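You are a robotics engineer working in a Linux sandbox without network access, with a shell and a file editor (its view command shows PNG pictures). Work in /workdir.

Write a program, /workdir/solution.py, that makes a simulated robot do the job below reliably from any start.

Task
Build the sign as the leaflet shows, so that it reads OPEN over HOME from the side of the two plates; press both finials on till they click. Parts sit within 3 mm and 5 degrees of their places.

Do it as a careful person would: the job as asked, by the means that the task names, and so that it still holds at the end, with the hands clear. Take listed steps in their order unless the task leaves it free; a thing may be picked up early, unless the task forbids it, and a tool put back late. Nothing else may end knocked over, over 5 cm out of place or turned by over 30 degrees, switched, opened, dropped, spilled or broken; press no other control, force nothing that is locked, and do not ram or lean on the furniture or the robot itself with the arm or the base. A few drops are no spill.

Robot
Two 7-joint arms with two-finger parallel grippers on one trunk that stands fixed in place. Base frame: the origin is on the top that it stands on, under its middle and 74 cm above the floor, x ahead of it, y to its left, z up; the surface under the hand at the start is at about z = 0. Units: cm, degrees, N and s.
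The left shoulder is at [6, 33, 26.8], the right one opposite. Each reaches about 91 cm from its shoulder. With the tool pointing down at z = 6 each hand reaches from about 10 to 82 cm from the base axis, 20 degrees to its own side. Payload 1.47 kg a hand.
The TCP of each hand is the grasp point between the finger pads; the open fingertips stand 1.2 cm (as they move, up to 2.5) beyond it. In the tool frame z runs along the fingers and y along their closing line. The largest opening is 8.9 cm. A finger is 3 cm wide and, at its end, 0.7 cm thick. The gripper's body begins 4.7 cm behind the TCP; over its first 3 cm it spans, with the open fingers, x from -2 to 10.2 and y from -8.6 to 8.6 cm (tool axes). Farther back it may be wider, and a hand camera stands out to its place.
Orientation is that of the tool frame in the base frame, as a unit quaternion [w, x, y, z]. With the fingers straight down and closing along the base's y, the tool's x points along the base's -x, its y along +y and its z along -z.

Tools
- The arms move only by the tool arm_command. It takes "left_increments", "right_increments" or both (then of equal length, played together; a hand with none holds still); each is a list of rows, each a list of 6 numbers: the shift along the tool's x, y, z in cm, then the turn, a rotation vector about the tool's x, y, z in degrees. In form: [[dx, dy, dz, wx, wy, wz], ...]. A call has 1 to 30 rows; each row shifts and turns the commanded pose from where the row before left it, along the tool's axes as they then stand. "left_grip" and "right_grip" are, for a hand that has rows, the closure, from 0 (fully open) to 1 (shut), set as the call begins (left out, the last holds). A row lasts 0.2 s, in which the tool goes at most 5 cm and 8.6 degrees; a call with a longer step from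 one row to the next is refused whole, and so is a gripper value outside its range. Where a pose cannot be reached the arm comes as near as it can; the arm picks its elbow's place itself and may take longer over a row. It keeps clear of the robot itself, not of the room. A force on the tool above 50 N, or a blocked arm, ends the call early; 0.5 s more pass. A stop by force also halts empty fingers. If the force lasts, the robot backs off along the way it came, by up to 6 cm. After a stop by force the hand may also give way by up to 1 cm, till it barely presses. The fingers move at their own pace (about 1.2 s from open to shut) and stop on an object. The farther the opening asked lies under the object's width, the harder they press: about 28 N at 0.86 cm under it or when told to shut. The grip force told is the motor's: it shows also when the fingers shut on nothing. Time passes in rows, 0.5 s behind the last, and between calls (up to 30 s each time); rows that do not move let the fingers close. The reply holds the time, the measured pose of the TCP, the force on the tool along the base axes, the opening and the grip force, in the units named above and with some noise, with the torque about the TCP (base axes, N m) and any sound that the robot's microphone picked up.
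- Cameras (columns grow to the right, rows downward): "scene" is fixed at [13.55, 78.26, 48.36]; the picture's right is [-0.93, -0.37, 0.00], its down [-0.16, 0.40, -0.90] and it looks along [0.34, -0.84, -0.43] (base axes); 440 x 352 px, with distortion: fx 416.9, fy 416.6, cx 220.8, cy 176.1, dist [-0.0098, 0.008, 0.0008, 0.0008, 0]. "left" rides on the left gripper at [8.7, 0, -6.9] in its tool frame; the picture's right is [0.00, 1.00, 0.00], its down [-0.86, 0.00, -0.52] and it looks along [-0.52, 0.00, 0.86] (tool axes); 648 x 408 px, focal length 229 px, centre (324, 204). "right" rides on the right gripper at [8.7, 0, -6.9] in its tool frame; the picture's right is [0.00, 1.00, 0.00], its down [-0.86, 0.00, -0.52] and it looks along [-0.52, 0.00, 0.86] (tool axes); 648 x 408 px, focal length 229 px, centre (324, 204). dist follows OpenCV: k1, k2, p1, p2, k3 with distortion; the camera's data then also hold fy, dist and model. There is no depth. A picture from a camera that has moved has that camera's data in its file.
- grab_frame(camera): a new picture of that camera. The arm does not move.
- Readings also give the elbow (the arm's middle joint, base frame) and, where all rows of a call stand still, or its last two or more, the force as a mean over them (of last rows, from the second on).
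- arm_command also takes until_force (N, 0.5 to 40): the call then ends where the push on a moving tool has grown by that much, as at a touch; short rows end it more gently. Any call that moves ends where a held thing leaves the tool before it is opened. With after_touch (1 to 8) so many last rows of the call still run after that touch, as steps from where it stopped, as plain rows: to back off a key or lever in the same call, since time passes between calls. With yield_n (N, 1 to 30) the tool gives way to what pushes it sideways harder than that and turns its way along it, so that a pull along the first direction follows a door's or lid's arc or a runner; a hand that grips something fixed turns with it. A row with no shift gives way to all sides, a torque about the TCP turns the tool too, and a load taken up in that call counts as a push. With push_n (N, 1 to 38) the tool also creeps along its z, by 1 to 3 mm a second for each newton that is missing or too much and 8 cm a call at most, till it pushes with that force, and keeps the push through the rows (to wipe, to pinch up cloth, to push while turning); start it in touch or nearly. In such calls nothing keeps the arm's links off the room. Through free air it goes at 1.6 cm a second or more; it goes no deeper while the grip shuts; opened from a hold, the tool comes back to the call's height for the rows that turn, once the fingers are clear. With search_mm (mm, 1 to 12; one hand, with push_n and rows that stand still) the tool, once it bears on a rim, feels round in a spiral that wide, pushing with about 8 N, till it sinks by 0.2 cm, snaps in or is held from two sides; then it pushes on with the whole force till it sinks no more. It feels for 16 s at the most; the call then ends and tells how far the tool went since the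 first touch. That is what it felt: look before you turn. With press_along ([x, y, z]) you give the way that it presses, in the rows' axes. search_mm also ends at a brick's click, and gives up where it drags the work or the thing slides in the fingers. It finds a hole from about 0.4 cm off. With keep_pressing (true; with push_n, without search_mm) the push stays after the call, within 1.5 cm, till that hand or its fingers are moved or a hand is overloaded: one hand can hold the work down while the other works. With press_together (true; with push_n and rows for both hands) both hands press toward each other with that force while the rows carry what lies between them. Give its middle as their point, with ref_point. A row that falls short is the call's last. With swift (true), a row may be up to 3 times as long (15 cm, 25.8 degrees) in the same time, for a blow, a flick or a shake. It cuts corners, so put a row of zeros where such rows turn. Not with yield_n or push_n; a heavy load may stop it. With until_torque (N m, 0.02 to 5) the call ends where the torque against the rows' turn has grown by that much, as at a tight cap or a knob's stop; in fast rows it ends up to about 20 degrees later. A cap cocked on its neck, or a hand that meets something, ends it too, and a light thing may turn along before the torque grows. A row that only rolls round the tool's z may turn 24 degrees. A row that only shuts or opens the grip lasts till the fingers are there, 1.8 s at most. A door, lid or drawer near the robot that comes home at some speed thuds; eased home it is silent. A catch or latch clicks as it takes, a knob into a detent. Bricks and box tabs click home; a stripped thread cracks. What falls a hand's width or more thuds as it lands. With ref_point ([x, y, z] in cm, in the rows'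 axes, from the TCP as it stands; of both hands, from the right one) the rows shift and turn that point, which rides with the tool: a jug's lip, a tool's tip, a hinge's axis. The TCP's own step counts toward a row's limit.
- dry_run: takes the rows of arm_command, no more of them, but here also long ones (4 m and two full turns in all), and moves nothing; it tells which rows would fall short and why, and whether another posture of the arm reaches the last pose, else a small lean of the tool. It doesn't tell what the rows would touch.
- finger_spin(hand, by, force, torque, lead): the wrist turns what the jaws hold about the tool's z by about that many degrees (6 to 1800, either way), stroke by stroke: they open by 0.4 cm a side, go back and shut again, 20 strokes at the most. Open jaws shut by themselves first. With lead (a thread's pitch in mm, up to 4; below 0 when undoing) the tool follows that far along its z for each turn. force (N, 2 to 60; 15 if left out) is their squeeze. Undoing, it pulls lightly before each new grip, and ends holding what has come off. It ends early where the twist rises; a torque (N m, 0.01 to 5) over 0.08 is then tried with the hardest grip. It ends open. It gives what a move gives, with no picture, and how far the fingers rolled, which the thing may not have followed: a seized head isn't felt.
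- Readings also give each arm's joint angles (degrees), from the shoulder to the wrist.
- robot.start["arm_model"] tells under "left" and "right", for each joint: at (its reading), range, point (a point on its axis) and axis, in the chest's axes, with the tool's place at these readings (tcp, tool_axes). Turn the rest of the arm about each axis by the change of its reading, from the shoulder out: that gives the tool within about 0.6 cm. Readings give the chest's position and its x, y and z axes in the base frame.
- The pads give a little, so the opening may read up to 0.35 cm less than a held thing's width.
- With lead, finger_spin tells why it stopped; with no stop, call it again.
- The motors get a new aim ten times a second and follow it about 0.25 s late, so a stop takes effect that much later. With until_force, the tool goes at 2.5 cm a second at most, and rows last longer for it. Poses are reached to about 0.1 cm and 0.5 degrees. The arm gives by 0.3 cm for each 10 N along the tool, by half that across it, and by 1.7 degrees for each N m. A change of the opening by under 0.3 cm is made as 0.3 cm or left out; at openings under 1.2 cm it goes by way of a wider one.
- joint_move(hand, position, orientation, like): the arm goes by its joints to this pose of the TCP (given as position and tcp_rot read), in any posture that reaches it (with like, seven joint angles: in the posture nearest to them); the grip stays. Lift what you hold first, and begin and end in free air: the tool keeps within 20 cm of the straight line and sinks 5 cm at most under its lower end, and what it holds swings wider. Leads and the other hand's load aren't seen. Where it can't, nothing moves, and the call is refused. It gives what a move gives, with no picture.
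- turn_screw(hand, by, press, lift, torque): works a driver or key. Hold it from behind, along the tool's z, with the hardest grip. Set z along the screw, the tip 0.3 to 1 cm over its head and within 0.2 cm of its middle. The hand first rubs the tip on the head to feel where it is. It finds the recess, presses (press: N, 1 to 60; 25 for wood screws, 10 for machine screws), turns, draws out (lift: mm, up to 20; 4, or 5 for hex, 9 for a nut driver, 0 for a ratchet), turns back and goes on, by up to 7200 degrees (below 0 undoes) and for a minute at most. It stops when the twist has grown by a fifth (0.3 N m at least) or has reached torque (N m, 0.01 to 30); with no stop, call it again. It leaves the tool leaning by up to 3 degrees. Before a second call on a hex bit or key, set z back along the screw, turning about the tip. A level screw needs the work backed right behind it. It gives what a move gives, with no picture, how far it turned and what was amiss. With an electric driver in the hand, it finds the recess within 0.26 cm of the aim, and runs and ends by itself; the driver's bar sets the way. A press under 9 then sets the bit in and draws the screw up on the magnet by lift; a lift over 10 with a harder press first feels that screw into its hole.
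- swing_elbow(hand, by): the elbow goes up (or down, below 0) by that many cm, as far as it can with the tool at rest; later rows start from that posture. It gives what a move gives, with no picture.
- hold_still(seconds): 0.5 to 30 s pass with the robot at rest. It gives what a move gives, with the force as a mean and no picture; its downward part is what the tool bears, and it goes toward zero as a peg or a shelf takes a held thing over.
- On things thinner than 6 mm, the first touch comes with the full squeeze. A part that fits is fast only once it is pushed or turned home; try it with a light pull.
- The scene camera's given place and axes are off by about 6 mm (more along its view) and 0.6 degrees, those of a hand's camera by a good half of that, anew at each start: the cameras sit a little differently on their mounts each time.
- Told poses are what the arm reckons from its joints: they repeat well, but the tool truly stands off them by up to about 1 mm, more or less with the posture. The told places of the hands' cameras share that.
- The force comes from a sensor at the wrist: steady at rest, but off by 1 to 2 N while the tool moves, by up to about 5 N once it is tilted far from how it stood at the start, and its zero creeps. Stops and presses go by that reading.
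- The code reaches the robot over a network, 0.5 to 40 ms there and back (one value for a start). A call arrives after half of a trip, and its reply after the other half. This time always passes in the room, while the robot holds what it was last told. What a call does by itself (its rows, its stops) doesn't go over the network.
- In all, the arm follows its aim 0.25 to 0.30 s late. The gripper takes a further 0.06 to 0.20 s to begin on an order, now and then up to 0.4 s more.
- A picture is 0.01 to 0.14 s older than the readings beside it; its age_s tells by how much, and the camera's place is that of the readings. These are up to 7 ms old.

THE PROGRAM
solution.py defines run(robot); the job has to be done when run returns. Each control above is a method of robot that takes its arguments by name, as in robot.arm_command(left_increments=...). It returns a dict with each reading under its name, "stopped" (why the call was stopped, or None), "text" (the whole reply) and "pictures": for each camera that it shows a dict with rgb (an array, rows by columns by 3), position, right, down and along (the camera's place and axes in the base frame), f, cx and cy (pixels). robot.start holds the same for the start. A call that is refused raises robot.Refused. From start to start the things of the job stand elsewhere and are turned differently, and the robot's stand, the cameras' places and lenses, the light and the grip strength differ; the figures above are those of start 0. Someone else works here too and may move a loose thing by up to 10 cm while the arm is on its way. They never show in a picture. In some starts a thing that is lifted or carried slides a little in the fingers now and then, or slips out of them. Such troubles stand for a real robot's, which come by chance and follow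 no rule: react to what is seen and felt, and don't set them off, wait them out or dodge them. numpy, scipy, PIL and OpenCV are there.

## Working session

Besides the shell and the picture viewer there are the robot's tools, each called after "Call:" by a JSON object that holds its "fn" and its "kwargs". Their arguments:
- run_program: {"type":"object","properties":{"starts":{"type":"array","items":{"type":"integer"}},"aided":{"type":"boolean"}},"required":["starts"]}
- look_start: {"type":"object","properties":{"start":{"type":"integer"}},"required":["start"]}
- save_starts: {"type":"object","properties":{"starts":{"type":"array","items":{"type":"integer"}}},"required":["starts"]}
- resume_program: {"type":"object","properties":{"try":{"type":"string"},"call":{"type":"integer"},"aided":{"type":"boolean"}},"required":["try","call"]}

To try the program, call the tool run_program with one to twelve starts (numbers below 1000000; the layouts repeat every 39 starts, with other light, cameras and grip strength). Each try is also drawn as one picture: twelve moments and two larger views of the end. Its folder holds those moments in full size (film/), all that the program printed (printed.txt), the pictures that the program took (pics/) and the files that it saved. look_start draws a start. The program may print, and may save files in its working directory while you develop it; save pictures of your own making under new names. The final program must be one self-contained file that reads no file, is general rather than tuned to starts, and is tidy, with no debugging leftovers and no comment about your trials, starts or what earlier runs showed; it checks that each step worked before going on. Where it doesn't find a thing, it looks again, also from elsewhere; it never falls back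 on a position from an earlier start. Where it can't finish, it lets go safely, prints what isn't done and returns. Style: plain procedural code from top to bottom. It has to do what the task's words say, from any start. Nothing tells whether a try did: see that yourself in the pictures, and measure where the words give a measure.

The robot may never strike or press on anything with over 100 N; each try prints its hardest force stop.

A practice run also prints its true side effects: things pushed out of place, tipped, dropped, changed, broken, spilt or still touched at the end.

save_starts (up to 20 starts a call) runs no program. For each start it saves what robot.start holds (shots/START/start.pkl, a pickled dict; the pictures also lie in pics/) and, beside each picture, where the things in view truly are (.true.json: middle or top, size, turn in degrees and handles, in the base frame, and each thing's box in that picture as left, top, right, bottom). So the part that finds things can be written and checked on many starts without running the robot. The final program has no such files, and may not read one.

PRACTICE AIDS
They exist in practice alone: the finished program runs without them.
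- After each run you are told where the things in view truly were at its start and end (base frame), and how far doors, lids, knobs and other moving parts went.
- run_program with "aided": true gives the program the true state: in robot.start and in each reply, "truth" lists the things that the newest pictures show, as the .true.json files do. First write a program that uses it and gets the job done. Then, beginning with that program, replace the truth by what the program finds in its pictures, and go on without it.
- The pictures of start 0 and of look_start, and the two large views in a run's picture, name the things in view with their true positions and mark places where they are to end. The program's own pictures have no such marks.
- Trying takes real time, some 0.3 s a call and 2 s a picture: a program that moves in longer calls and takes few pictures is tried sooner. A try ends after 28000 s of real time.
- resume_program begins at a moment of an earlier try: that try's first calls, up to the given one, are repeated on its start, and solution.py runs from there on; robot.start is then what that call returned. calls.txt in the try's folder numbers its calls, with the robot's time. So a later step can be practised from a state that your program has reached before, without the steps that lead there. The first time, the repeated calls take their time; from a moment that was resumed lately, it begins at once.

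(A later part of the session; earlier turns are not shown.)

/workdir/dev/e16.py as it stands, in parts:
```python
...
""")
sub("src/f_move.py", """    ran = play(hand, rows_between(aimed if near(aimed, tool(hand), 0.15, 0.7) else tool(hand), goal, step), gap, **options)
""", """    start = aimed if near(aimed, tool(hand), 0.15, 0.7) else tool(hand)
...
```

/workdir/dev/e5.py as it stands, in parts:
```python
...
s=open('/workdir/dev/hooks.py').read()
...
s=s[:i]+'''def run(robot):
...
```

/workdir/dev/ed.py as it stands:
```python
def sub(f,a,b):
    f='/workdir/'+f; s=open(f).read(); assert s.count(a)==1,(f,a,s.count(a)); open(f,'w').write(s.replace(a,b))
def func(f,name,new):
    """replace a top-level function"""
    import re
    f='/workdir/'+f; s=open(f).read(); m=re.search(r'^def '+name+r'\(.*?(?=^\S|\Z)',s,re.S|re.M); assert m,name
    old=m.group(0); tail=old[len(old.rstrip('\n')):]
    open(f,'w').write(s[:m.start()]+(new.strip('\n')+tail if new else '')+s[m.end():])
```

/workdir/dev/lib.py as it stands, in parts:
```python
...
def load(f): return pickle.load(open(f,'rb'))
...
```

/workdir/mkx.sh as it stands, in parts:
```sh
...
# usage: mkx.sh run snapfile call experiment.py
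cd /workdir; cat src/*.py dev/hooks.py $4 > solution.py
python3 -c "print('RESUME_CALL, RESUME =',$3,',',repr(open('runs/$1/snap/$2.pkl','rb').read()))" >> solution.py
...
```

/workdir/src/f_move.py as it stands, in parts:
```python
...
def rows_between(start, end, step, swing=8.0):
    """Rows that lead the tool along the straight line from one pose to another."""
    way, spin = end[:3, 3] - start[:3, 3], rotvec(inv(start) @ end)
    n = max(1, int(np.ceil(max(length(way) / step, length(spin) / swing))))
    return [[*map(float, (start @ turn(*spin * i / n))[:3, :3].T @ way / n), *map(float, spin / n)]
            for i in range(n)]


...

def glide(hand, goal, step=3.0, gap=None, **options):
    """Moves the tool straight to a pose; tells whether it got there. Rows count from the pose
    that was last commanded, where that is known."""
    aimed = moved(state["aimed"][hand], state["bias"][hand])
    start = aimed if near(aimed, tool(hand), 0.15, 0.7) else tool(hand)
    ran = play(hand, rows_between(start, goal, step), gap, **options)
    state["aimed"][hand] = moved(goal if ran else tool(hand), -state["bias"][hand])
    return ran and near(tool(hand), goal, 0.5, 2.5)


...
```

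```bash
cd /workdir; python3 - <<'EOF'
import ast
t=ast.parse(open('solution.py').read())
print([ (n.lineno) for n in ast.walk(t) if isinstance(n,ast.Call) and getattr(n.func,'id','')=='glide' and (len(n.args)>3 or any(k.arg=='gap' for k in n.keywords))])
# defaults never overridden
F={f.name:f for f in t.body if isinstance(f,ast.FunctionDef)}
for name,f in F.items():
    args=[a.arg for a in f.args.args]; d=args[len(args)-len(f.args.defaults):]
    calls=[n for n in ast.walk(t) if isinstance(n,ast.Call) and getattr(n.func,'id','')==name]
    for a in d:
        if not any(len(c.args)>args.index(a) or any(isinstance(x,ast.Starred) for x in c.args) or any(k.arg==a for k in c.keywords) for c in calls): print(name,a,'never given')
EOF
cd dev; python3 - <<'EOF'
from ed import *
sub("src/f_move.py","def glide(hand, goal, step=3.0, gap=None, **options):","def glide(hand, goal, step, **options):")
sub("src/f_move.py","rows_between(start, goal, step), gap, **options)","rows_between(start, goal, step), **options)")
for f in ("e_arm","f_move","g_plan"):
    p=f"/workdir/src/{f}.py"; s=open(p).read(); open(p,"w").write("\n\n"+s.lstrip("\n"))
EOF
cd ..; cat src/*.py > solution.py; python3 - <<'EOF'
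import ast
t=ast.parse(open('/workdir/solution.py').read())
print('glide calls without step', [n.lineno for n in ast.walk(t) if isinstance(n,ast.Call) and getattr(n.func,'id','')=='glide' and len(n.args)!=3])
EOF
awk 'NR>2 && /^# -----/ && !(p1=="" && p2=="") {print NR": "$0} {p2=p1;p1=$0}' solution.py; awk '{if($0==""){c++}else{if(c>2)print "blank run before "NR; c=0}}' solution.py
```

```text
[]
rows_between swing never given
glide gap never given
withdraw distance never given
glide calls without step []
```

```bash
cd /workdir; cat src/*.py > solution.py; python3 -m py_compile solution.py && echo ok; cp -r src src_bak10; md5sum solution.py; wc -l solution.py; tail -16 solution.py; cat dev/fin.py
```

```text
ok
eaf02ecec64ee53a54a432a78fb45405  solution.py
2255 solution.py

def run(robot):
    kinds = ["plinth", "rail", "day", "time", "post", "post", "finial", "finial", *"HOMEOPEN"]
    state.update(robot=robot, reading=robot.start, arm_model=robot.start["arm_model"],
                 chest=np.array(robot.start["chest position"]), leaflet=None, sides=(-44, 46),
                 parts=[{"kind": kind, "pose": None, "traces": []} for kind in kinds], seated=[],
                 load=None, missed=[], clicks=0, dice=np.random.default_rng(0), aimed=dict.fromkeys(HANDS, np.eye(4)),
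                 camera_error=dict.fromkeys(HANDS, np.eye(4)), bias=dict.fromkeys(HANDS, np.zeros(3)))
    undone = leaflet_steps()
    if survey():
        while undone and build(undone[0]):
            undone.pop(0)
        undone += missing_from_sign()
        for hand in sorted(HANDS, key=parked):
            park(hand)
    print("Not done: " + ", ".join(each["kind"] for each in undone) if undone else "The sign is built.")
# last hand-camera picture of runs, turned upright
import glob,cv2,numpy as np,sys
ims=[]
for R in sys.argv[1:]:
    f=sorted(glob.glob(f'/workdir/runs/{R}/pics/*.png'),key=lambda f:int(f.split('/')[-1].split('_')[0]))[-1]
    im=cv2.imread(f)[::-1,::-1][140:,110:540].copy(); cv2.putText(im,R.split('/')[-1],(4,16),0,0.5,(0,255,255),1); ims.append(im)
while len(ims)%3: ims.append(ims[0]*0)
cv2.imwrite('/workdir/view/p.png',np.concatenate([np.concatenate(ims[i:i+3],1) for i in range(0,len(ims),3)],0))
```

Call:
{"fn": "run_program", "kwargs": {"starts": [100,101,102,103,104,105,106,107,108,109], "aided": false}}

```text
start 100: the program ran to its end; ended at 1509 s after 695 calls; force stops 0; side effects: none; picture: runs/038_start100/film.png
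truly, at the start (base frame, cm): sign plinth middle [29.9, -41.3, 1.5], turned -90.0 degrees; letter rail middle [17.0, -40.0, 1.1], turned -99.0 degrees; block letter middle [28.5, -10.0, 3.4], turned 55.0 degrees; block letter middle [39.6, -4.0, 3.4], turned -84.0 degrees; block letter middle [40.7, -18.5, 3.4], turned -95.0 degrees; block letter middle [3.2, -7.7, 3.4], turned 163.0 degrees; block letter middle [20.8, -16.7, 3.4], turned 154.0 degrees; block letter middle [17.2, -9.7, 3.4], turned 70.0 degrees; block letter middle [2.6, -48.3, 3.4], turned -162.0 degrees; block letter middle [33.0, -16.5, 3.4], turned -132.0 degrees; sign post middle [41.4, -73.9, 0.9], turned 101.0 degrees; sign post middle [25.7, -72.3, 0.9], turned 65.0 degrees; day plate middle [6.9, -65.6, 1.8], turned 118.0 degrees; time plate middle [41.0, -60.3, 1.8], turned -125.0 degrees; ball finial middle [15.2, -77.9, 1.3], turned -122.0 degrees; ball finial middle [41.0, -53.2, 1.3], turned 58.0 degrees
truly, at the end (base frame, cm): sign plinth middle [29.9, -41.3, 1.5], turned -90.0 degrees; letter rail middle [31.6, -41.4, 11.9], turned -90.0 degrees; block letter middle [31.5, -32.0, 4.8], turned 90.0 degrees; block letter middle [31.5, -38.2, 4.8], turned -90.0 degrees; block letter middle [31.5, -44.4, 4.8], turned 90.0 degrees; block letter middle [31.6, -44.5, 14.8], turned -90.0 degrees; block letter middle [31.6, -32.1, 14.8], turned -90.0 degrees; block letter middle [31.6, -38.3, 14.8], turned -90.0 degrees; block letter middle [31.5, -50.6, 4.8], turned -90.0 degrees; block letter middle [31.6, -50.6, 14.8], turned -90.0 degrees; sign post middle [31.5, -56.3, 7.9], turned 91.0 degrees; sign post middle [31.5, -26.3, 7.9], turned -91.0 degrees; day plate middle [26.3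, -36.8, 3.2], turned 90.0 degrees; time plate middle [26.3, -48.3, 3.2], turned -90.0 degrees; ball finial middle [31.5, -26.3, 14.8], turned 30.0 degrees; ball finial middle [31.5, -56.3, 14.8], turned -28.0 degrees
The sign is built.

start 101: the program ran to its end; ended at 1253 s after 691 calls; force stops 0; side effects: none; picture: runs/038_start101/film.png
truly, at the start (base frame, cm): sign plinth middle [35.8, 2.5, 1.5], turned -89.0 degrees; letter rail middle [25.3, 5.9, 1.1], turned -88.0 degrees; block letter middle [45.8, 16.4, 3.4], turned -74.0 degrees; block letter middle [41.0, 27.9, 3.4], turned -115.0 degrees; block letter middle [18.6, 12.9, 3.4], turned 26.0 degrees; block letter middle [1.1, 24.1, 3.4], turned -162.0 degrees; block letter middle [49.3, 25.4, 3.4], turned -63.0 degrees; block letter middle [42.2, 38.5, 3.4], turned -113.0 degrees; block letter middle [9.6, 0.3, 3.4], turned 154.0 degrees; block letter middle [31.7, 36.2, 3.4], turned -40.0 degrees; sign post middle [24.7, -23.9, 0.9], turned 63.0 degrees; sign post middle [45.3, -24.5, 0.9], turned 87.0 degrees; day plate middle [17.3, -26.8, 1.8], turned -97.0 degrees; time plate middle [15.2, -11.1, 1.8], turned -28.0 degrees; ball finial middle [37.0, -22.6, 1.3], turned 72.0 degrees; ball finial middle [53.1, -29.0, 1.3], turned 179.0 degrees
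truly, at the end (base frame, cm): sign plinth middle [35.8, 2.5, 1.5], turned -89.0 degrees; letter rail middle [37.5, 2.5, 11.9], turned 91.0 degrees; block letter middle [37.3, 11.9, 4.8], turned -89.0 degrees; block letter middle [37.4, 11.8, 14.8], turned -89.0 degrees; block letter middle [37.5, -0.6, 4.8], turned -89.0 degrees; block letter middle [37.6, -6.8, 4.8], turned -89.0 degrees; block letter middle [37.3, 5.6, 4.8], turned 91.0 degrees; block letter middle [37.4, 5.7, 14.8], turned -89.0 degrees; block letter middle [37.5, -0.5, 14.8], turned -89.0 degrees; block letter middle [37.6, -6.8, 14.8], turned -89.0 degrees; sign post middle [37.7, -12.5, 7.9], turned 91.0 degrees; sign post middle [37.2, 17.5, 7.9], turned 1.0 degrees; day plate middle [32.1, 7.0, 3.2], turned -89.0 degrees; time plate middle [32.3, -4.6, 3.2], turned -89.0 degrees; ball finial middle [37.2, 17.5, 14.8], turned 16.0 degrees; ball finial middle [37.7, -12.5, 14.8], turned -59.0 degrees
The sign is built.

start 102: the program ran to its end; ended at 880 s after 521 calls; force stops 0; side effects: none; picture: runs/038_start102/film.png
truly, at the start (base frame, cm): sign plinth middle [35.8, 3.1, 1.5], turned -89.0 degrees; letter rail middle [22.2, 0.5, 1.1], turned -93.0 degrees; block letter middle [14.0, 48.9, 3.4], turned 13.0 degrees; block letter middle [6.8, 16.9, 3.4], turned 57.0 degrees; block letter middle [49.0, 37.2, 3.4], turned -80.0 degrees; block letter middle [36.8, 24.8, 3.4], turned -173.0 degrees; block letter middle [38.1, 35.7, 3.4], turned -68.0 degrees; block letter middle [24.0, 20.8, 3.4], turned 31.0 degrees; block letter middle [20.1, 31.8, 3.4], turned -92.0 degrees; block letter middle [15.9, 23.6, 3.4], turned 125.0 degrees; sign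 post middle [24.0, -25.2, 0.9], turned 108.0 degrees; sign post middle [35.9, -25.1, 0.9], turned 109.0 degrees; day plate middle [61.8, -26.3, 1.8], turned 46.0 degrees; time plate middle [13.8, 8.3, 1.8], turned -174.0 degrees; ball finial middle [48.2, -30.0, 1.3], turned -77.0 degrees; ball finial middle [44.0, -20.1, 1.3], turned 153.0 degrees
truly, at the end (base frame, cm): sign plinth middle [35.8, 3.1, 1.5], turned -89.0 degrees; letter rail middle [37.5, 3.1, 11.9], turned 91.0 degrees; block letter middle [37.3, 12.4, 4.8], turned -89.0 degrees; block letter middle [37.4, 12.3, 14.8], turned 91.0 degrees; block letter middle [37.5, 0.1, 4.8], turned 91.0 degrees; block letter middle [37.6, -6.1, 4.8], turned -89.0 degrees; block letter middle [37.4, 6.3, 4.8], turned 91.0 degrees; block letter middle [37.5, 6.2, 14.8], turned -89.0 degrees; block letter middle [37.5, 0.0, 14.8], turned -89.0 degrees; block letter middle [37.7, -6.2, 14.8], turned -89.0 degrees; sign post middle [37.7, -11.9, 7.9], turned 91.0 degrees; sign post middle [37.1, 18.1, 7.9], turned -89.0 degrees; day plate middle [32.1, 7.5, 3.2], turned -89.0 degrees; time plate middle [32.3, -4.0, 3.2], turned 91.0 degrees; ball finial middle [37.1, 18.1, 14.8], turned 115.0 degrees; ball finial middle [37.7, -11.9, 14.8], turned -44.0 degrees
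The sign is built.

start 103: the program ran to its end; ended at 904 s after 491 calls; force stops 0; side effects: none; picture: runs/038_start103/film.png
truly, at the start (base frame, cm): sign plinth middle [38.5, -14.2, 1.5], turned -90.0 degrees; letter rail middle [15.7, 0.3, 1.1], turned 86.0 degrees; block letter middle [25.8, -15.5, 3.4], turned -112.0 degrees; block letter middle [24.3, 29.4, 3.4], turned 164.0 degrees; block letter middle [27.5, 22.0, 3.4], turned -175.0 degrees; block letter middle [40.2, 28.4, 3.4], turned -69.0 degrees; block letter middle [51.5, -9.3, 3.4], turned 94.0 degrees; block letter middle [51.9, 2.2, 3.4], turned -107.0 degrees; block letter middle [8.7, 23.1, 3.4], turned 114.0 degrees; block letter middle [43.4, 11.8, 3.4], turned 36.0 degrees; sign post middle [33.9, -41.0, 0.9], turned 55.0 degrees; sign post middle [42.9, -43.1, 0.9], turned 93.0 degrees; day plate middle [50.8, -52.9, 1.8], turned -115.0 degrees; time plate middle [49.9, -32.8, 1.8], turned -85.0 degrees; ball finial middle [22.0, -36.7, 1.3], turned 37.0 degrees; ball finial middle [59.9, -47.0, 1.3], turned 49.0 degrees
truly, at the end (base frame, cm): sign plinth middle [38.5, -14.2, 1.5], turned -90.0 degrees; letter rail middle [40.1, -14.3, 11.9], turned 90.0 degrees; block letter middle [40.1, -4.9, 4.8], turned -90.0 degrees; block letter middle [40.0, -5.0, 14.8], turned -90.0 degrees; block letter middle [40.1, -17.4, 4.8], turned 90.0 degrees; block letter middle [40.1, -23.5, 4.8], turned -90.0 degrees; block letter middle [40.1, -11.1, 4.8], turned 90.0 degrees; block letter middle [40.1, -11.2, 14.8], turned -90.0 degrees; block letter middle [40.1, -17.4, 14.8], turned -90.0 degrees; block letter middle [40.1, -23.6, 14.8], turned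 -90.0 degrees; sign post middle [40.1, -29.2, 7.9], turned 90.0 degrees; sign post middle [40.1, 0.8, 7.9], turned 0.0 degrees; day plate middle [34.9, -9.7, 3.2], turned -90.0 degrees; time plate middle [34.9, -21.2, 3.2], turned 90.0 degrees; ball finial middle [40.1, -29.2, 14.8], turned -44.0 degrees; ball finial middle [40.1, 0.8, 14.8], turned 152.0 degrees
The sign is built.

start 104: the program ran to its end; ended at 845 s after 478 calls; force stops 0; side effects: none; picture: runs/038_start104/film.png
truly, at the start (base frame, cm): sign plinth middle [38.5, -3.8, 1.5], turned -90.0 degrees; letter rail middle [26.5, -2.7, 1.1], turned -90.0 degrees; block letter middle [38.5, 18.9, 3.4], turned -64.0 degrees; block letter middle [21.2, 41.3, 3.4], turned -40.0 degrees; block letter middle [52.0, 15.8, 3.4], turned -85.0 degrees; block letter middle [35.3, 35.5, 3.4], turned 180.0 degrees; block letter middle [61.6, 24.1, 3.4], turned 163.0 degrees; block letter middle [30.8, 20.0, 3.4], turned -25.0 degrees; block letter middle [18.3, -2.9, 3.4], turned 95.0 degrees; block letter middle [42.8, 28.3, 3.4], turned -29.0 degrees; sign post middle [38.7, -31.7, 0.9], turned 109.0 degrees; sign post middle [47.6, -28.2, 0.9], turned 93.0 degrees; day plate middle [16.0, -21.6, 1.8], turned 119.0 degrees; time plate middle [26.4, -34.1, 1.8], turned -148.0 degrees; ball finial middle [29.4, -27.2, 1.3], turned 165.0 degrees; ball finial middle [53.9, -37.3, 1.3], turned 157.0 degrees
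truly, at the end (base frame, cm): sign plinth middle [38.5, -3.8, 1.5], turned -90.0 degrees; letter rail middle [40.1, -3.8, 11.9], turned 90.0 degrees; block letter middle [40.2, 5.6, 4.8], turned -90.0 degrees; block letter middle [40.2, 5.5, 14.8], turned 90.0 degrees; block letter middle [40.1, -6.8, 4.8], turned -90.0 degrees; block letter middle [40.1, -6.9, 14.8], turned -90.0 degrees; block letter middle [40.2, -0.7, 4.8], turned -90.0 degrees; block letter middle [40.1, -0.7, 14.8], turned -90.0 degrees; block letter middle [40.1, -13.0, 4.8], turned -90.0 degrees; block letter middle [40.1, -13.1, 14.8], turned -90.0 degrees; sign post middle [40.1, -18.8, 7.9], turned 89.0 degrees; sign post middle [40.2, 11.2, 7.9], turned 0.0 degrees; day plate middle [34.9, 0.7, 3.2], turned 90.0 degrees; time plate middle [34.9, -10.8, 3.2], turned -90.0 degrees; ball finial middle [40.1, -18.8, 14.8], turned -46.0 degrees; ball finial middle [40.2, 11.2, 14.8], turned 179.0 degrees
The sign is built.

start 105: the program ran to its end; ended at 815 s after 274 calls; force stops 0; side effects: none; picture: runs/038_start105/film.png
truly, at the start (base frame, cm): sign plinth middle [39.4, -2.3, 1.5], turned -86.0 degrees; letter rail middle [24.6, -0.2, 1.1], turned -89.0 degrees; block letter middle [51.2, 15.9, 3.4], turned 92.0 degrees; block letter middle [37.0, 33.7, 3.4], turned -41.0 degrees; block letter middle [23.8, 31.7, 3.4], turned -39.0 degrees; block letter middle [50.2, 0.5, 3.4], turned 108.0 degrees; block letter middle [34.2, 19.2, 3.4], turned 162.0 degrees; block letter middle [24.5, 24.0, 3.4], turned 138.0 degrees; block letter middle [40.1, 25.1, 3.4], turned 80.0 degrees; block letter middle [46.3, 30.9, 3.4], turned 122.0 degrees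; sign post middle [40.0, -33.5, 0.9], turned 90.0 degrees; sign post middle [52.7, -33.9, 0.9], turned 87.0 degrees; day plate middle [12.3, -2.8, 1.8], turned -43.0 degrees; time plate middle [64.8, -33.9, 1.8], turned 36.0 degrees; ball finial middle [19.1, -10.8, 1.3], turned -170.0 degrees; ball finial middle [45.6, -27.1, 1.3], turned -141.0 degrees
truly, at the end (base frame, cm): sign plinth middle [39.4, -2.3, 1.5], turned -86.0 degrees; letter rail middle [24.6, -0.2, 1.1], turned -89.0 degrees; block letter middle [40.3, 7.2, 4.8], turned 94.0 degrees; block letter middle [37.0, 33.7, 3.4], turned -41.0 degrees; block letter middle [16.1, 4.0, 2.2], turned -90.0 degrees; block letter middle [50.2, 0.5, 3.4], turned 108.0 degrees; block letter middle [40.8, 1.0, 4.8], turned 94.0 degrees; block letter middle [24.5, 24.0, 3.4], turned 138.0 degrees; block letter middle [40.1, 25.1, 3.4], turned 80.0 degrees; block letter middle [46.3, 30.9, 3.4], turned 122.0 degrees; sign post middle [40.0, -33.5, 0.9], turned 90.0 degrees; sign post middle [52.7, -33.9, 0.9], turned 87.0 degrees; day plate middle [12.3, -2.8, 1.8], turned -43.0 degrees; time plate middle [64.8, -33.9, 1.8], turned 36.0 degrees; ball finial middle [19.1, -10.8, 1.3], turned -170.0 degrees; ball finial middle [45.6, -27.1, 1.3], turned -141.0 degrees
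Not done: M, E, post, post, rail, finial, finial, O, P, E, N, day, time

start 106: the program ran to its end; ended at 1129 s after 569 calls; force stops 0; side effects: none; picture: runs/038_start106/film.png
truly, at the start (base frame, cm): sign plinth middle [36.9, -36.0, 1.5], turned -92.0 degrees; letter rail middle [24.8, -34.4, 1.1], turned -91.0 degrees; block letter middle [31.7, -2.9, 3.4], turned 104.0 degrees; block letter middle [23.8, -9.0, 3.4], turned -59.0 degrees; block letter middle [13.0, -13.0, 3.4], turned -62.0 degrees; block letter middle [37.0, -6.8, 3.4], turned 79.0 degrees; block letter middle [37.9, 4.4, 3.4], turned -123.0 degrees; block letter middle [46.3, -4.7, 3.4], turned 11.0 degrees; block letter middle [17.4, -22.2, 3.4], turned -71.0 degrees; block letter middle [50.5, -13.9, 3.4], turned 38.0 degrees; sign post middle [40.9, -64.6, 0.9], turned 86.0 degrees; sign post middle [55.6, -59.4, 0.9], turned 78.0 degrees; day plate middle [14.4, -57.0, 1.8], turned 105.0 degrees; time plate middle [50.0, -42.0, 1.8], turned 99.0 degrees; ball finial middle [27.1, -55.0, 1.3], turned 97.0 degrees; ball finial middle [32.7, -60.2, 1.3], turned -43.0 degrees
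truly, at the end (base frame, cm): sign plinth middle [36.9, -36.0, 1.5], turned -92.0 degrees; letter rail middle [38.4, -36.0, 11.9], turned -92.0 degrees; block letter middle [38.7, -26.7, 4.8], turned 88.0 degrees; block letter middle [38.7, -26.8, 14.8], turned 88.0 degrees; block letter middle [38.3, -39.1, 4.8], turned 88.0 degrees; block letter middle [38.2, -45.3, 4.8], turned -92.0 degrees; block letter middle [38.5, -32.9, 4.8], turned -91.0 degrees; block letter middle [38.5, -32.9, 14.8], turned -91.0 degrees; block letter middle [38.3, -39.1, 14.8], turned -92.0 degrees; block letter middle [38.2, -45.3, 14.8], turned -92.0 degrees; sign post middle [38.0, -51.0, 7.9], turned 178.0 degrees; sign post middle [38.9, -21.0, 7.9], turned -92.0 degrees; day plate middle [33.3, -31.4, 3.2], turned -92.0 degrees; time plate middle [33.0, -42.8, 3.2], turned 88.0 degrees; ball finial middle [38.0, -51.0, 14.8], turned -15.0 degrees; ball finial middle [38.9, -21.0, 14.8], turned 74.0 degrees
The sign is built.

start 107: the program ran to its end; ended at 778 s after 468 calls; force stops 0; side effects: none; picture: runs/038_start107/film.png
truly, at the start (base frame, cm): sign plinth middle [37.5, 3.5, 1.5], turned 89.0 degrees; letter rail middle [25.9, -6.3, 1.1], turned -85.0 degrees; block letter middle [43.5, 31.0, 3.4], turned -38.0 degrees; block letter middle [28.9, 36.6, 3.4], turned -164.0 degrees; block letter middle [36.5, 33.5, 3.4], turned 83.0 degrees; block letter middle [58.7, 31.2, 3.4], turned -91.0 degrees; block letter middle [51.3, 12.3, 3.4], turned -75.0 degrees; block letter middle [29.4, 28.5, 3.4], turned -56.0 degrees; block letter middle [22.9, 36.9, 3.4], turned -86.0 degrees; block letter middle [49.1, 2.2, 3.4], turned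 -117.0 degrees; sign post middle [38.9, -23.1, 0.9], turned 98.0 degrees; sign post middle [45.5, -26.1, 0.9], turned 74.0 degrees; day plate middle [54.6, -37.0, 1.8], turned -74.0 degrees; time plate middle [18.0, -13.2, 1.8], turned -60.0 degrees; ball finial middle [58.4, -25.1, 1.3], turned 130.0 degrees; ball finial middle [47.6, -9.5, 1.3], turned 161.0 degrees
truly, at the end (base frame, cm): sign plinth middle [37.5, 3.5, 1.5], turned 89.0 degrees; letter rail middle [36.0, 3.5, 11.9], turned 89.0 degrees; block letter middle [35.8, -5.7, 4.8], turned 89.0 degrees; block letter middle [35.8, -5.8, 14.8], turned 89.0 degrees; block letter middle [36.0, 6.6, 4.8], turned -91.0 degrees; block letter middle [36.1, 12.8, 4.8], turned 89.0 degrees; block letter middle [35.9, 0.4, 4.8], turned 89.0 degrees; block letter middle [36.0, 0.5, 14.8], turned 89.0 degrees; block letter middle [36.0, 6.7, 14.8], turned 89.0 degrees; block letter middle [36.1, 12.9, 14.8], turned 89.0 degrees; sign post middle [35.7, -11.5, 7.9], turned 89.0 degrees; sign post middle [36.2, 18.5, 7.9], turned -1.0 degrees; day plate middle [41.1, -1.1, 3.2], turned -91.0 degrees; time plate middle [41.3, 10.4, 3.2], turned 89.0 degrees; ball finial middle [35.7, -11.5, 14.8], turned -28.0 degrees; ball finial middle [36.2, 18.5, 14.8], turned 44.0 degrees
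The sign is built.

start 108: the program ran to its end; ended at 840 s after 481 calls; force stops 0; side effects: none; picture: runs/038_start108/film.png
truly, at the start (base frame, cm): sign plinth middle [42.3, -5.6, 1.5], turned 97.0 degrees; letter rail middle [24.9, -18.9, 1.1], turned 90.0 degrees; block letter middle [18.8, 7.7, 3.4], turned 96.0 degrees; block letter middle [34.2, 20.7, 3.4], turned 139.0 degrees; block letter middle [58.1, 18.9, 3.4], turned -83.0 degrees; block letter middle [53.8, 21.2, 3.4], turned -84.0 degrees; block letter middle [4.9, 20.6, 3.4], turned -172.0 degrees; block letter middle [34.7, 29.2, 3.4], turned -32.0 degrees; block letter middle [24.9, 5.3, 3.4], turned 39.0 degrees; block letter middle [29.5, 15.0, 3.4], turned -173.0 degrees; sign post middle [33.6, -43.7, 0.9], turned 83.0 degrees; sign post middle [47.0, -42.3, 0.9], turned 68.0 degrees; day plate middle [34.2, -32.5, 1.8], turned -164.0 degrees; time plate middle [18.6, -14.7, 1.8], turned -65.0 degrees; ball finial middle [65.1, -42.1, 1.3], turned 176.0 degrees; ball finial middle [48.4, -28.9, 1.3], turned 157.0 degrees
truly, at the end (base frame, cm): sign plinth middle [42.3, -5.6, 1.5], turned 97.0 degrees; letter rail middle [40.7, -5.9, 11.9], turned -83.0 degrees; block letter middle [41.8, -15.1, 4.8], turned -83.0 degrees; block letter middle [41.0, -8.9, 4.8], turned 97.0 degrees; block letter middle [40.4, -2.8, 4.8], turned -83.0 degrees; block letter middle [40.4, -2.8, 14.8], turned 97.0 degrees; block letter middle [41.8, -15.1, 14.8], turned -84.0 degrees; block letter middle [41.1, -9.0, 14.8], turned 97.0 degrees; block letter middle [39.6, 3.4, 4.8], turned 97.0 degrees; block letter middle [39.6, 3.4, 14.8], turned 97.0 degrees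; sign post middle [39.0, 9.1, 7.9], turned 6.0 degrees; sign post middle [42.4, -20.7, 7.9], turned 97.0 degrees; day plate middle [46.4, -9.7, 3.2], turned -83.0 degrees; time plate middle [45.1, 1.8, 3.2], turned -83.0 degrees; ball finial middle [39.0, 9.1, 14.8], turned -175.0 degrees; ball finial middle [42.4, -20.7, 14.8], turned -68.0 degrees
The sign is built.

start 109: the program ran to its end; ended at 901 s after 510 calls; force stops 0; side effects: none; picture: runs/038_start109/film.png
truly, at the start (base frame, cm): sign plinth middle [37.3, -2.6, 1.5], turned -88.0 degrees; letter rail middle [26.2, -4.0, 1.1], turned -89.0 degrees; block letter middle [38.0, 20.8, 3.4], turned -87.0 degrees; block letter middle [54.5, 41.3, 3.4], turned -170.0 degrees; block letter middle [17.1, 24.1, 3.4], turned -143.0 degrees; block letter middle [18.4, 6.6, 3.4], turned -171.0 degrees; block letter middle [44.9, 20.0, 3.4], turned 162.0 degrees; block letter middle [49.7, 27.3, 3.4], turned 112.0 degrees; block letter middle [16.4, -3.3, 3.4], turned -104.0 degrees; block letter middle [10.8, 7.5, 3.4], turned -51.0 degrees; sign post middle [40.4, -31.8, 0.9], turned 105.0 degrees; sign post middle [46.0, -33.5, 0.9], turned 90.0 degrees; day plate middle [20.6, -40.9, 1.8], turned 78.0 degrees; time plate middle [51.1, -27.3, 1.8], turned -98.0 degrees; ball finial middle [21.1, -25.6, 1.3], turned 70.0 degrees; ball finial middle [48.6, 0.3, 1.3], turned 35.0 degrees
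truly, at the end (base frame, cm): sign plinth middle [37.3, -2.6, 1.5], turned -88.0 degrees; letter rail middle [39.0, -2.5, 11.9], turned 92.0 degrees; block letter middle [38.6, 6.8, 4.8], turned -89.0 degrees; block letter middle [38.7, 6.8, 14.8], turned 92.0 degrees; block letter middle [39.0, -5.6, 4.8], turned 92.0 degrees; block letter middle [39.2, -11.8, 4.8], turned -88.0 degrees; block letter middle [38.8, 0.5, 4.8], turned -88.0 degrees; block letter middle [38.8, 0.6, 14.8], turned -88.0 degrees; block letter middle [39.1, -5.6, 14.8], turned -88.0 degrees; block letter middle [39.3, -11.7, 14.8], turned -88.0 degrees; sign post middle [38.5, 12.5, 7.9], turned 2.0 degrees; sign post middle [39.4, -17.5, 7.9], turned 91.0 degrees; day plate middle [33.5, 1.8, 3.2], turned 92.0 degrees; time plate middle [33.9, -9.7, 3.2], turned 92.0 degrees; ball finial middle [39.4, -17.5, 14.8], turned -13.0 degrees; ball finial middle [38.5, 12.5, 14.8], turned 33.0 degrees
The sign is built.
```

```bash
cd /workdir; python3 dev/fin.py 038_start{100,101,102,103,104,106,107,108,109}; ls runs/038_start105 runs/038_start105/film; ls runs/038_start105/pics | grep png | tail -70 | tr '\n' ' '; head -3 runs/038_start105/calls.txt | cut -c1-250
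```

```text
runs/038_start105:
calls.txt
film
film.png
pics
printed.txt
solution.py

runs/038_start105/film:
00_0s.png
01_20s.png
02_71s.png
03_114s.png
04_137s.png
05_183s.png
06_223s.png
07_310s.png
08_452s.png
09_572s.png
10_725s.png
11_815s.png
000_left.png 000_right.png 000_scene.png 004_left.png 006_left.png 009_left.png 011_left.png 014_left.png 016_left.png 021_right.png 023_right.png 026_right.png 028_right.png 030_right.png 033_right.png 040_left.png 043_left.png 051_left.png 053_left.png 055_left.png 059_left.png 061_left.png 063_left.png 065_left.png 078_right.png 082_right.png 084_right.png 086_right.png 090_right.png 094_right.png 096_right.png 098_right.png 110_left.png 119_right.png 121_right.png 123_right.png 133_left.png 135_left.png 137_left.png 140_left.png 144_left.png 152_right.png 154_right.png 164_left.png 166_left.png 175_right.png 177_right.png 185_left.png 190_left.png 199_right.png 208_left.png 263_right.png 265_right.png 276_left.png 278_left.png 287_right.png 289_right.png 291_right.png 294_right.png 298_right.png 306_right.png 1 7.4 s joint_move
2 9.3 s joint_move
3 9.3 s grab_frame
```

View /workdir/view/p.png

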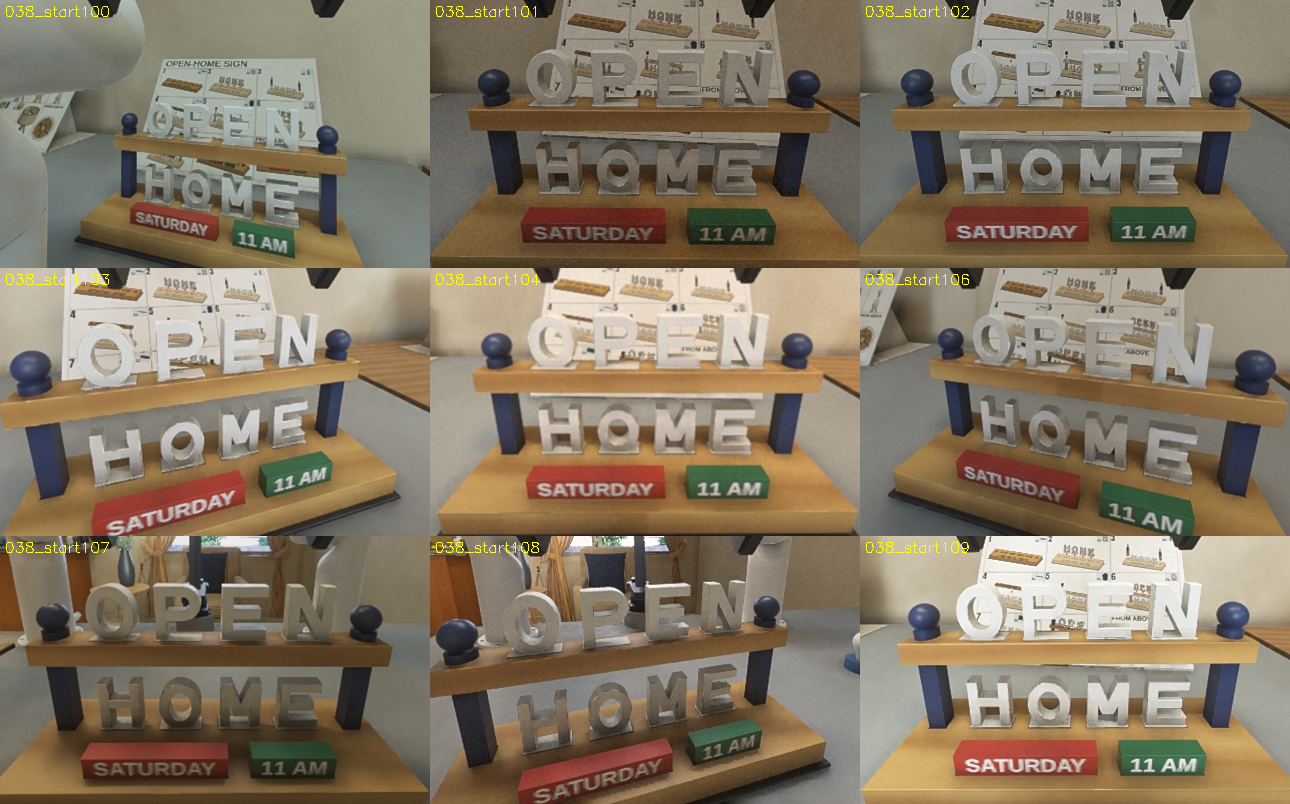

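View /workdir/runs/038_start105/film.png

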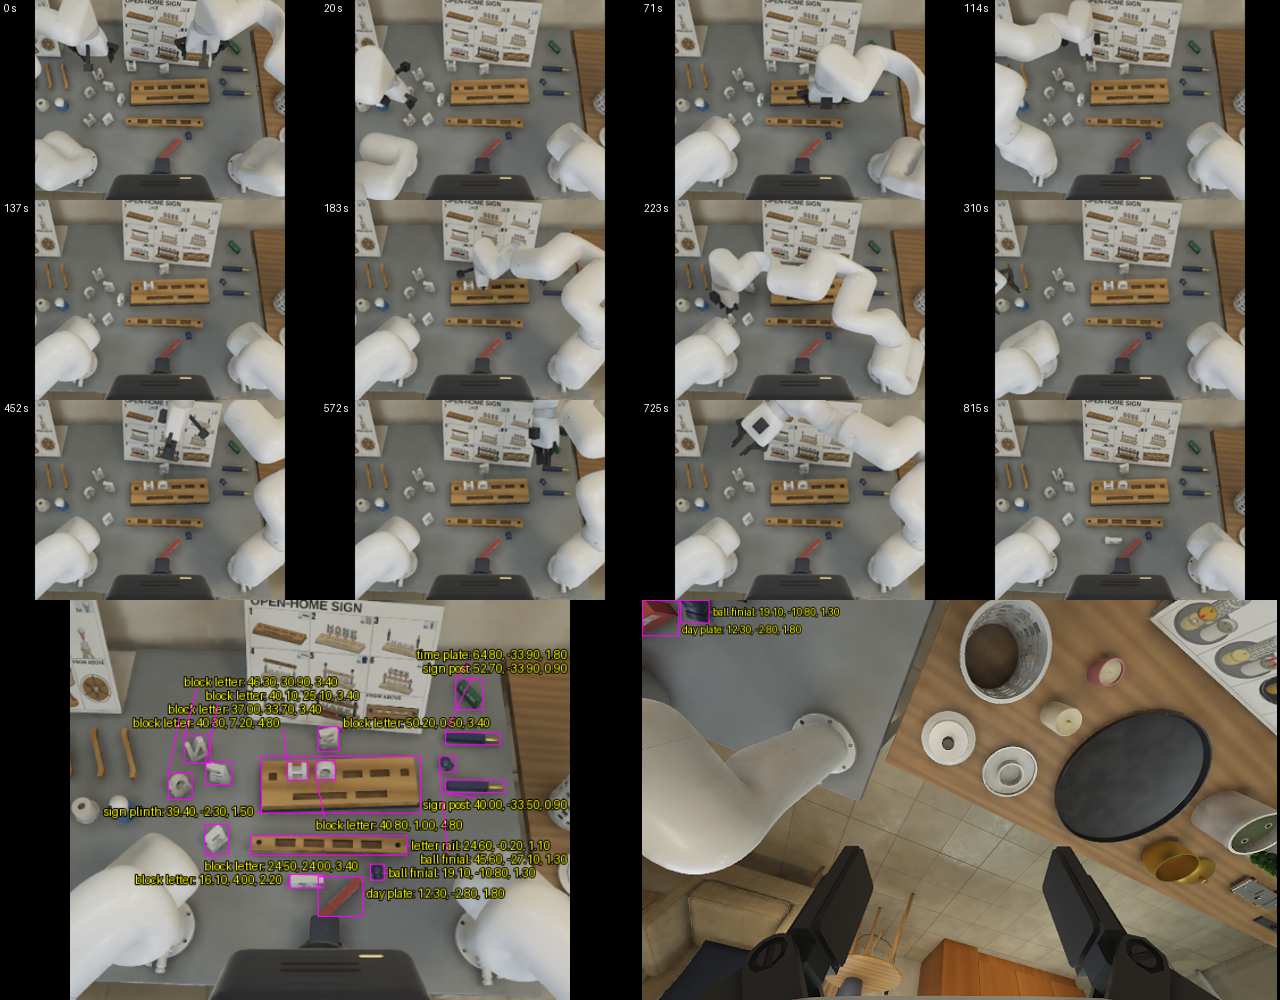

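```bash
cd /workdir; awk 'NR>=78' runs/038_start105/calls.txt | awk '{k=$4; sub("arm_command","a",k); sub("joint_move","j",k); sub("grab_frame","G",k); $4=""; printf "%s:%d%s%s ", $1,$2,k, ($5!=""? "("substr($0,index($0,$5),60)")":"")}'; echo; cat dev/rp.py | head -40
```

```text
78:176G 79:177a 80:177G 81:178a 82:178G 83:179a 84:183a 85:184a 86:186a 87:188j 88:191j 89:193a 90:199j 91:200j 92:200G 93:211j 94:213j 95:214a 96:218j 97:221j 98:223j 99:223G 100:225a 101:225G 102:227a 103:227G 104:229a 105:231a 106:232a 107:234a 108:238j 109:241j 110:243j 111:244j 112:244G 113:246j 114:246G 115:249j 116:249G 117:252j 118:252G 119:277j 120:279j 121:279G 122:310j 123:311j 124:312a 125:315j 126:317j 127:318j 128:318G 129:320a 130:320G 131:322a 132:324a 133:356j 134:359j 135:360j 136:362a 137:364j 138:366j 139:366G 140:368a 141:368G 142:370a 143:372a 144:403j 145:405j 146:408j 147:410j 148:412j 149:412G 150:414a 151:414G 152:417a 153:418a 154:451j 155:454j 156:456j 157:458j 158:458G 159:459a 160:461a 161:492j 162:492G 163:493a 164:495a 165:526j 166:528j 167:532j 168:534j 169:536j 170:536G 171:538a 172:539a 173:571j 174:574j 175:575a 176:579j 177:581j 178:581G 179:582a 180:584a 181:615j 182:616j 183:620j 184:621j 185:623j 186:624j 187:626j 188:627j 189:629a 190:632j 191:633j 192:634j 193:636j 194:637j 195:639j 196:641a 197:643j 198:645j 199:647j 200:648j 201:649j 202:652a 203:683j 204:685j 205:686j 206:686G 207:689a 208:689G 209:691a 210:693a 211:724j 212:726j 213:728j 214:729j 215:731a 216:735j 217:736j 218:736G 219:738a 220:738G 221:740a 222:742a 223:773j 224:775j 225:778j 226:781j 227:783j 228:783G 229:785a 230:785G 231:789a 232:789G 233:790a 234:792a 235:792G 236:794j 237:796j 238:797j 239:797G 240:799a 241:802a 242:803a 243:804a 244:806a 245:808j 246:810j 247:810G 248:811j 249:813j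 250:815j 
from tp import *
def replay(run,n):
    """state and view at look n of a run"""
    d=f'/workdir/runs/{run}'; state.update(load(f'{d}/snap/look{n:04d}.pkl'))
    f=sorted(glob.glob(f'{d}/pics/*.json'),key=lambda f:int(f.split('/')[-1].split('_')[0]))[3:][looks(run).index(n)]; hand=f.split('_')[-1][:-5]; p=json.load(open(f)); p['rgb']=cv2.imread(f[:-4]+'png')[:,:,::-1].copy()
    return make_view(hand,p,gap_of(hand))
def looks(run): return sorted(int(f[-8:-4]) for f in glob.glob(f'/workdir/runs/{run}/snap/look*.pkl'))
def start_views(run):
    out=[]
    for h in HANDS:
        f=f'/workdir/runs/{run}/pics/000_{h}.json'; p=json.load(open(f)); p['rgb']=cv2.imread(f[:-4]+'png')[:,:,::-1].copy(); out.append(make_view(h,p,8.88))
    return out
```

```bash
cd /workdir; ls runs/038_start105/pics/*.png | wc -l; ls runs/038_start105/pics/ | grep png | sort -n | tail -40 | tr '\n' ' '; grep -c grab runs/038_start105/calls.txt; python3 - <<'EOF'
import glob,json,cv2,numpy as np
fs=sorted(glob.glob('/workdir/runs/038_start105/pics/*.json'),key=lambda f:int(f.split('/')[-1].split('_')[0]))[3:]
G=[l.split() for l in open('/workdir/runs/038_start105/calls.txt') if 'grab' in l]
print(len(fs),len(G))
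for f in fs[-32:]:
    p=json.load(open(f)); print(f.split('/')[-1],np.round(p['position'],1),np.round(p['along'],2), p.get('clock',''))
EOF
tail -30 runs/038_start105/calls.txt | tr '\n' ';'
```

```text
61
061_left.png 063_left.png 065_left.png 078_right.png 082_right.png 084_right.png 086_right.png 090_right.png 094_right.png 096_right.png 098_right.png 110_left.png 119_right.png 121_right.png 123_right.png 133_left.png 135_left.png 137_left.png 140_left.png 144_left.png 152_right.png 154_right.png 164_left.png 166_left.png 175_right.png 177_right.png 185_left.png 190_left.png 199_right.png 208_left.png 263_right.png 265_right.png 276_left.png 278_left.png 287_right.png 289_right.png 291_right.png 294_right.png 298_right.png 306_right.png 58
58 58
094_right.json [39.9  9.9 18.4] [ 0.04 -0.52 -0.85] 
096_right.json [40.   9.7 17.2] [ 0.03 -0.52 -0.85] 
098_right.json [40.1  9.6 16.4] [ 0.03 -0.51 -0.86] 
110_left.json [28.7  6.8 20.8] [ 0.65 -0.32 -0.69] 
119_right.json [33.4 24.1 19.6] [-0.56  0.45 -0.69] 
121_right.json [32.5 24.8 14.8] [-0.56  0.45 -0.69] 
123_right.json [31.8 25.3 10.9] [-0.56  0.45 -0.69] 
133_left.json [17.9 25.8 28.9] [ 0.44  0.26 -0.86] 
135_left.json [25.4 21.6 28.9] [-0.    0.52 -0.86] 
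137_left.json [34.1 30.3 28.8] [-0.52 -0.   -0.86] 
140_left.json [25.4 38.9 28.8] [ 0.   -0.52 -0.86] 
144_left.json [27.8 48.8 15. ] [-0.5  -0.72 -0.48] 
152_right.json [30.8 25.6  9.1] [-0.8   0.55 -0.24] 
154_right.json [28.5 27.4  5.5] [-0.8   0.55 -0.24] 
164_left.json [30.6 25.7  9. ] [-0.8   0.55 -0.23] 
166_left.json [28.6 27.1  5.6] [-0.8   0.55 -0.25] 
175_right.json [29.1 26.6 13.4] [-0.72  0.5  -0.48] 
177_right.json [27.4 28.   9.1] [-0.72  0.49 -0.48] 
185_left.json [26.2 28.8 10.4] [-0.8   0.55 -0.24] 
190_left.json [26.2 28.7 13.4] [-0.72  0.5  -0.48] 
199_right.json [26.  28.9 14.6] [-0.72  0.5  -0.48] 
208_left.json [15.7 31.3 21.8] [ 0.01  0.02 -1.  ] 
263_right.json [30.8 25.7  9.1] [-0.8   0.55 -0.24] 
265_right.json [28.4 27.5  5.6] [-0.8   0.55 -0.24] 
276_left.json [30.9 25.5  9. ] [-0.8   0.56 -0.24] 
278_left.json [28.2 27.3  5.5] [-0.8   0.55 -0.24] 
287_right.json [29.2 26.8 13.4] [-0.72  0.5  -0.48] 
289_right.json [27.5 28.2  9.2] [-0.72  0.49 -0.48] 
291_right.json [25.9 29.1  5.5] [-0.72  0.5  -0.48] 
294_right.json [29.2 26.7 13.4] [-0.72  0.5  -0.48] 
298_right.json [15.8 13.9  9.5] [ 0.01 -0.87 -0.49] 
306_right.json [19.7 -3.6 22.2] [ 0.97  0.06 -0.24] 
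221 740.2 s arm_command;222 742.0 s arm_command;223 773.5 s joint_move;224 775.5 s joint_move;225 778.4 s joint_move;226 781.1 s joint_move;227 783.6 s joint_move;228 783.6 s grab_frame;229 785.1 s arm_command;230 785.2 s grab_frame;231 789.1 s arm_command;232 789.1 s grab_frame;233 790.5 s arm_command;234 792.2 s arm_command;235 792.3 s grab_frame;236 794.4 s joint_move;237 796.1 s joint_move;238 797.9 s joint_move;239 797.9 s grab_frame;240 799.8 s arm_command;241 802.0 s arm_command;242 803.0 s arm_command;243 804.7 s arm_command;244 806.9 s arm_command;245 808.6 s joint_move;246 810.0 s joint_move;247 810.1 s grab_frame;248 811.3 s joint_move;249 813.2 s joint_move;250 815.2 s joint_move;
```

```bash
cd /workdir; python3 - <<'EOF'
import cv2,numpy as np
d='/workdir/runs/038_start105/pics/'
ns=['133_left','140_left','144_left','154_right','177_right','208_left','289_right','291_right','294_right']
ims=[]
for n in ns:
    im=cv2.resize(cv2.imread(d+n+'.png'),None,fx=2/3,fy=2/3,interpolation=cv2.INTER_AREA); cv2.putText(im,n,(4,16),0,0.5,(0,255,255),1); ims.append(im)
cv2.imwrite('view/p.png',np.concatenate([np.concatenate(ims[i:i+3],1) for i in range(0,9,3)],0))
EOF
python3 -c "
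import pickle;st=pickle.load(open('/workdir/shots/27/start.pkl','rb'));print(st['arm_model']['left']['point'][0],st['arm_model']['right']['point'][0])"
```

```text
[6.0, 33.0, 0.0] [6.0, -33.0, 0.0]
```

View /workdir/view/p.png

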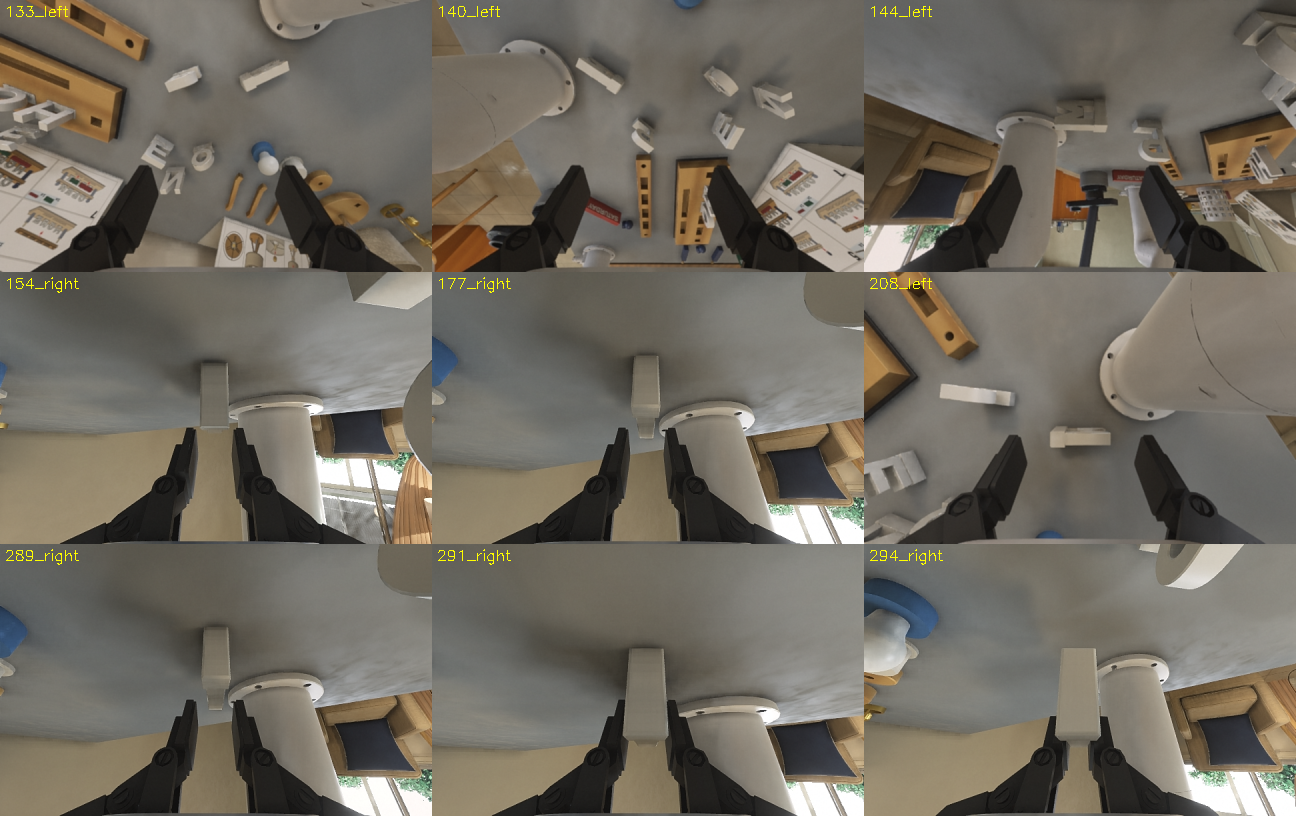

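```bash
cd /workdir; cat > dev/tl.py <<'EOF'
# timeline of clean runs: the searches (4 pictures from 22 cm above one spot) and the picture before each
import glob,json,cv2,numpy as np,sys
ims=[]
for R in sys.argv[1:]:
    fs=sorted(glob.glob(f'/workdir/runs/{R}/pics/*.json'),key=lambda f:int(f.split('/')[-1].split('_')[0]))[3:]
    C=[l.split() for l in open(f'/workdir/runs/{R}/calls.txt')]
    G=[c for c in C if 'grab_frame' in c]
    P=[json.load(open(f)) for f in fs]
    tcp=[]
    for p in P:
        Rm=np.c_[p['right'],p['down'],p['along']]
        tcp.append(np.array(p['position'])+Rm@np.array([0,8.663*0.856-6.855*0.517,8.663*0.517+6.855*0.856]))
    tcp=np.array(tcp); ev=[]; i=13
    while i<len(P)-2:
        if tcp[i,2]>19 and np.linalg.norm(tcp[i+1]-tcp[i])<16 and np.linalg.norm(tcp[i+2]-tcp[i])<16 and min(tcp[i+1,2],tcp[i+2,2])>21 and abs(np.dot(P[i]['right'],P[i+1]['right']))<0.9 and abs(np.dot(P[i+2]['right'],P[i+1]['right']))<0.9 and i<len(P)-4:
            ev.append(f"t{float(G[i][1]):.0f}{tcp[i].round()}")
            for k in (i-1,i):
                im=cv2.resize(cv2.imread(fs[k][:-4]+'png'),None,fx=.5,fy=.5,interpolation=cv2.INTER_AREA); cv2.putText(im,R[-3:]+' t'+G[k][1],(4,16),0,0.5,(0,255,255),1); ims.append(im)
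            i+=4
        else: i+=1
    print(R,len(P),'pics',C[-1][1],'s',' '.join(ev))
while len(ims)%4: ims.append(ims[0]*0)
if ims: cv2.imwrite('/workdir/view/p.png',np.concatenate([np.concatenate(ims[i:i+4],1) for i in range(0,len(ims),4)],0))
EOF
python3 dev/tl.py 038_start{100,101,102,103,104,105,106,107,108,109}
```

```text
038_start100 203 pics 1508.9 s t893[ 22. -31.  28.]
038_start101 165 pics 1252.9 s t706[26.  5. 22.]
038_start102 133 pics 879.5 s 
038_start103 141 pics 904.4 s 
038_start104 133 pics 845.3 s 
038_start105 58 pics 815.2 s t244[25. 30. 22.]
038_start106 156 pics 1128.8 s t705[ 48. -13.  22.]
038_start107 131 pics 777.9 s 
038_start108 137 pics 839.7 s t285[ 47. -42.  22.]
038_start109 141 pics 901.0 s 
```

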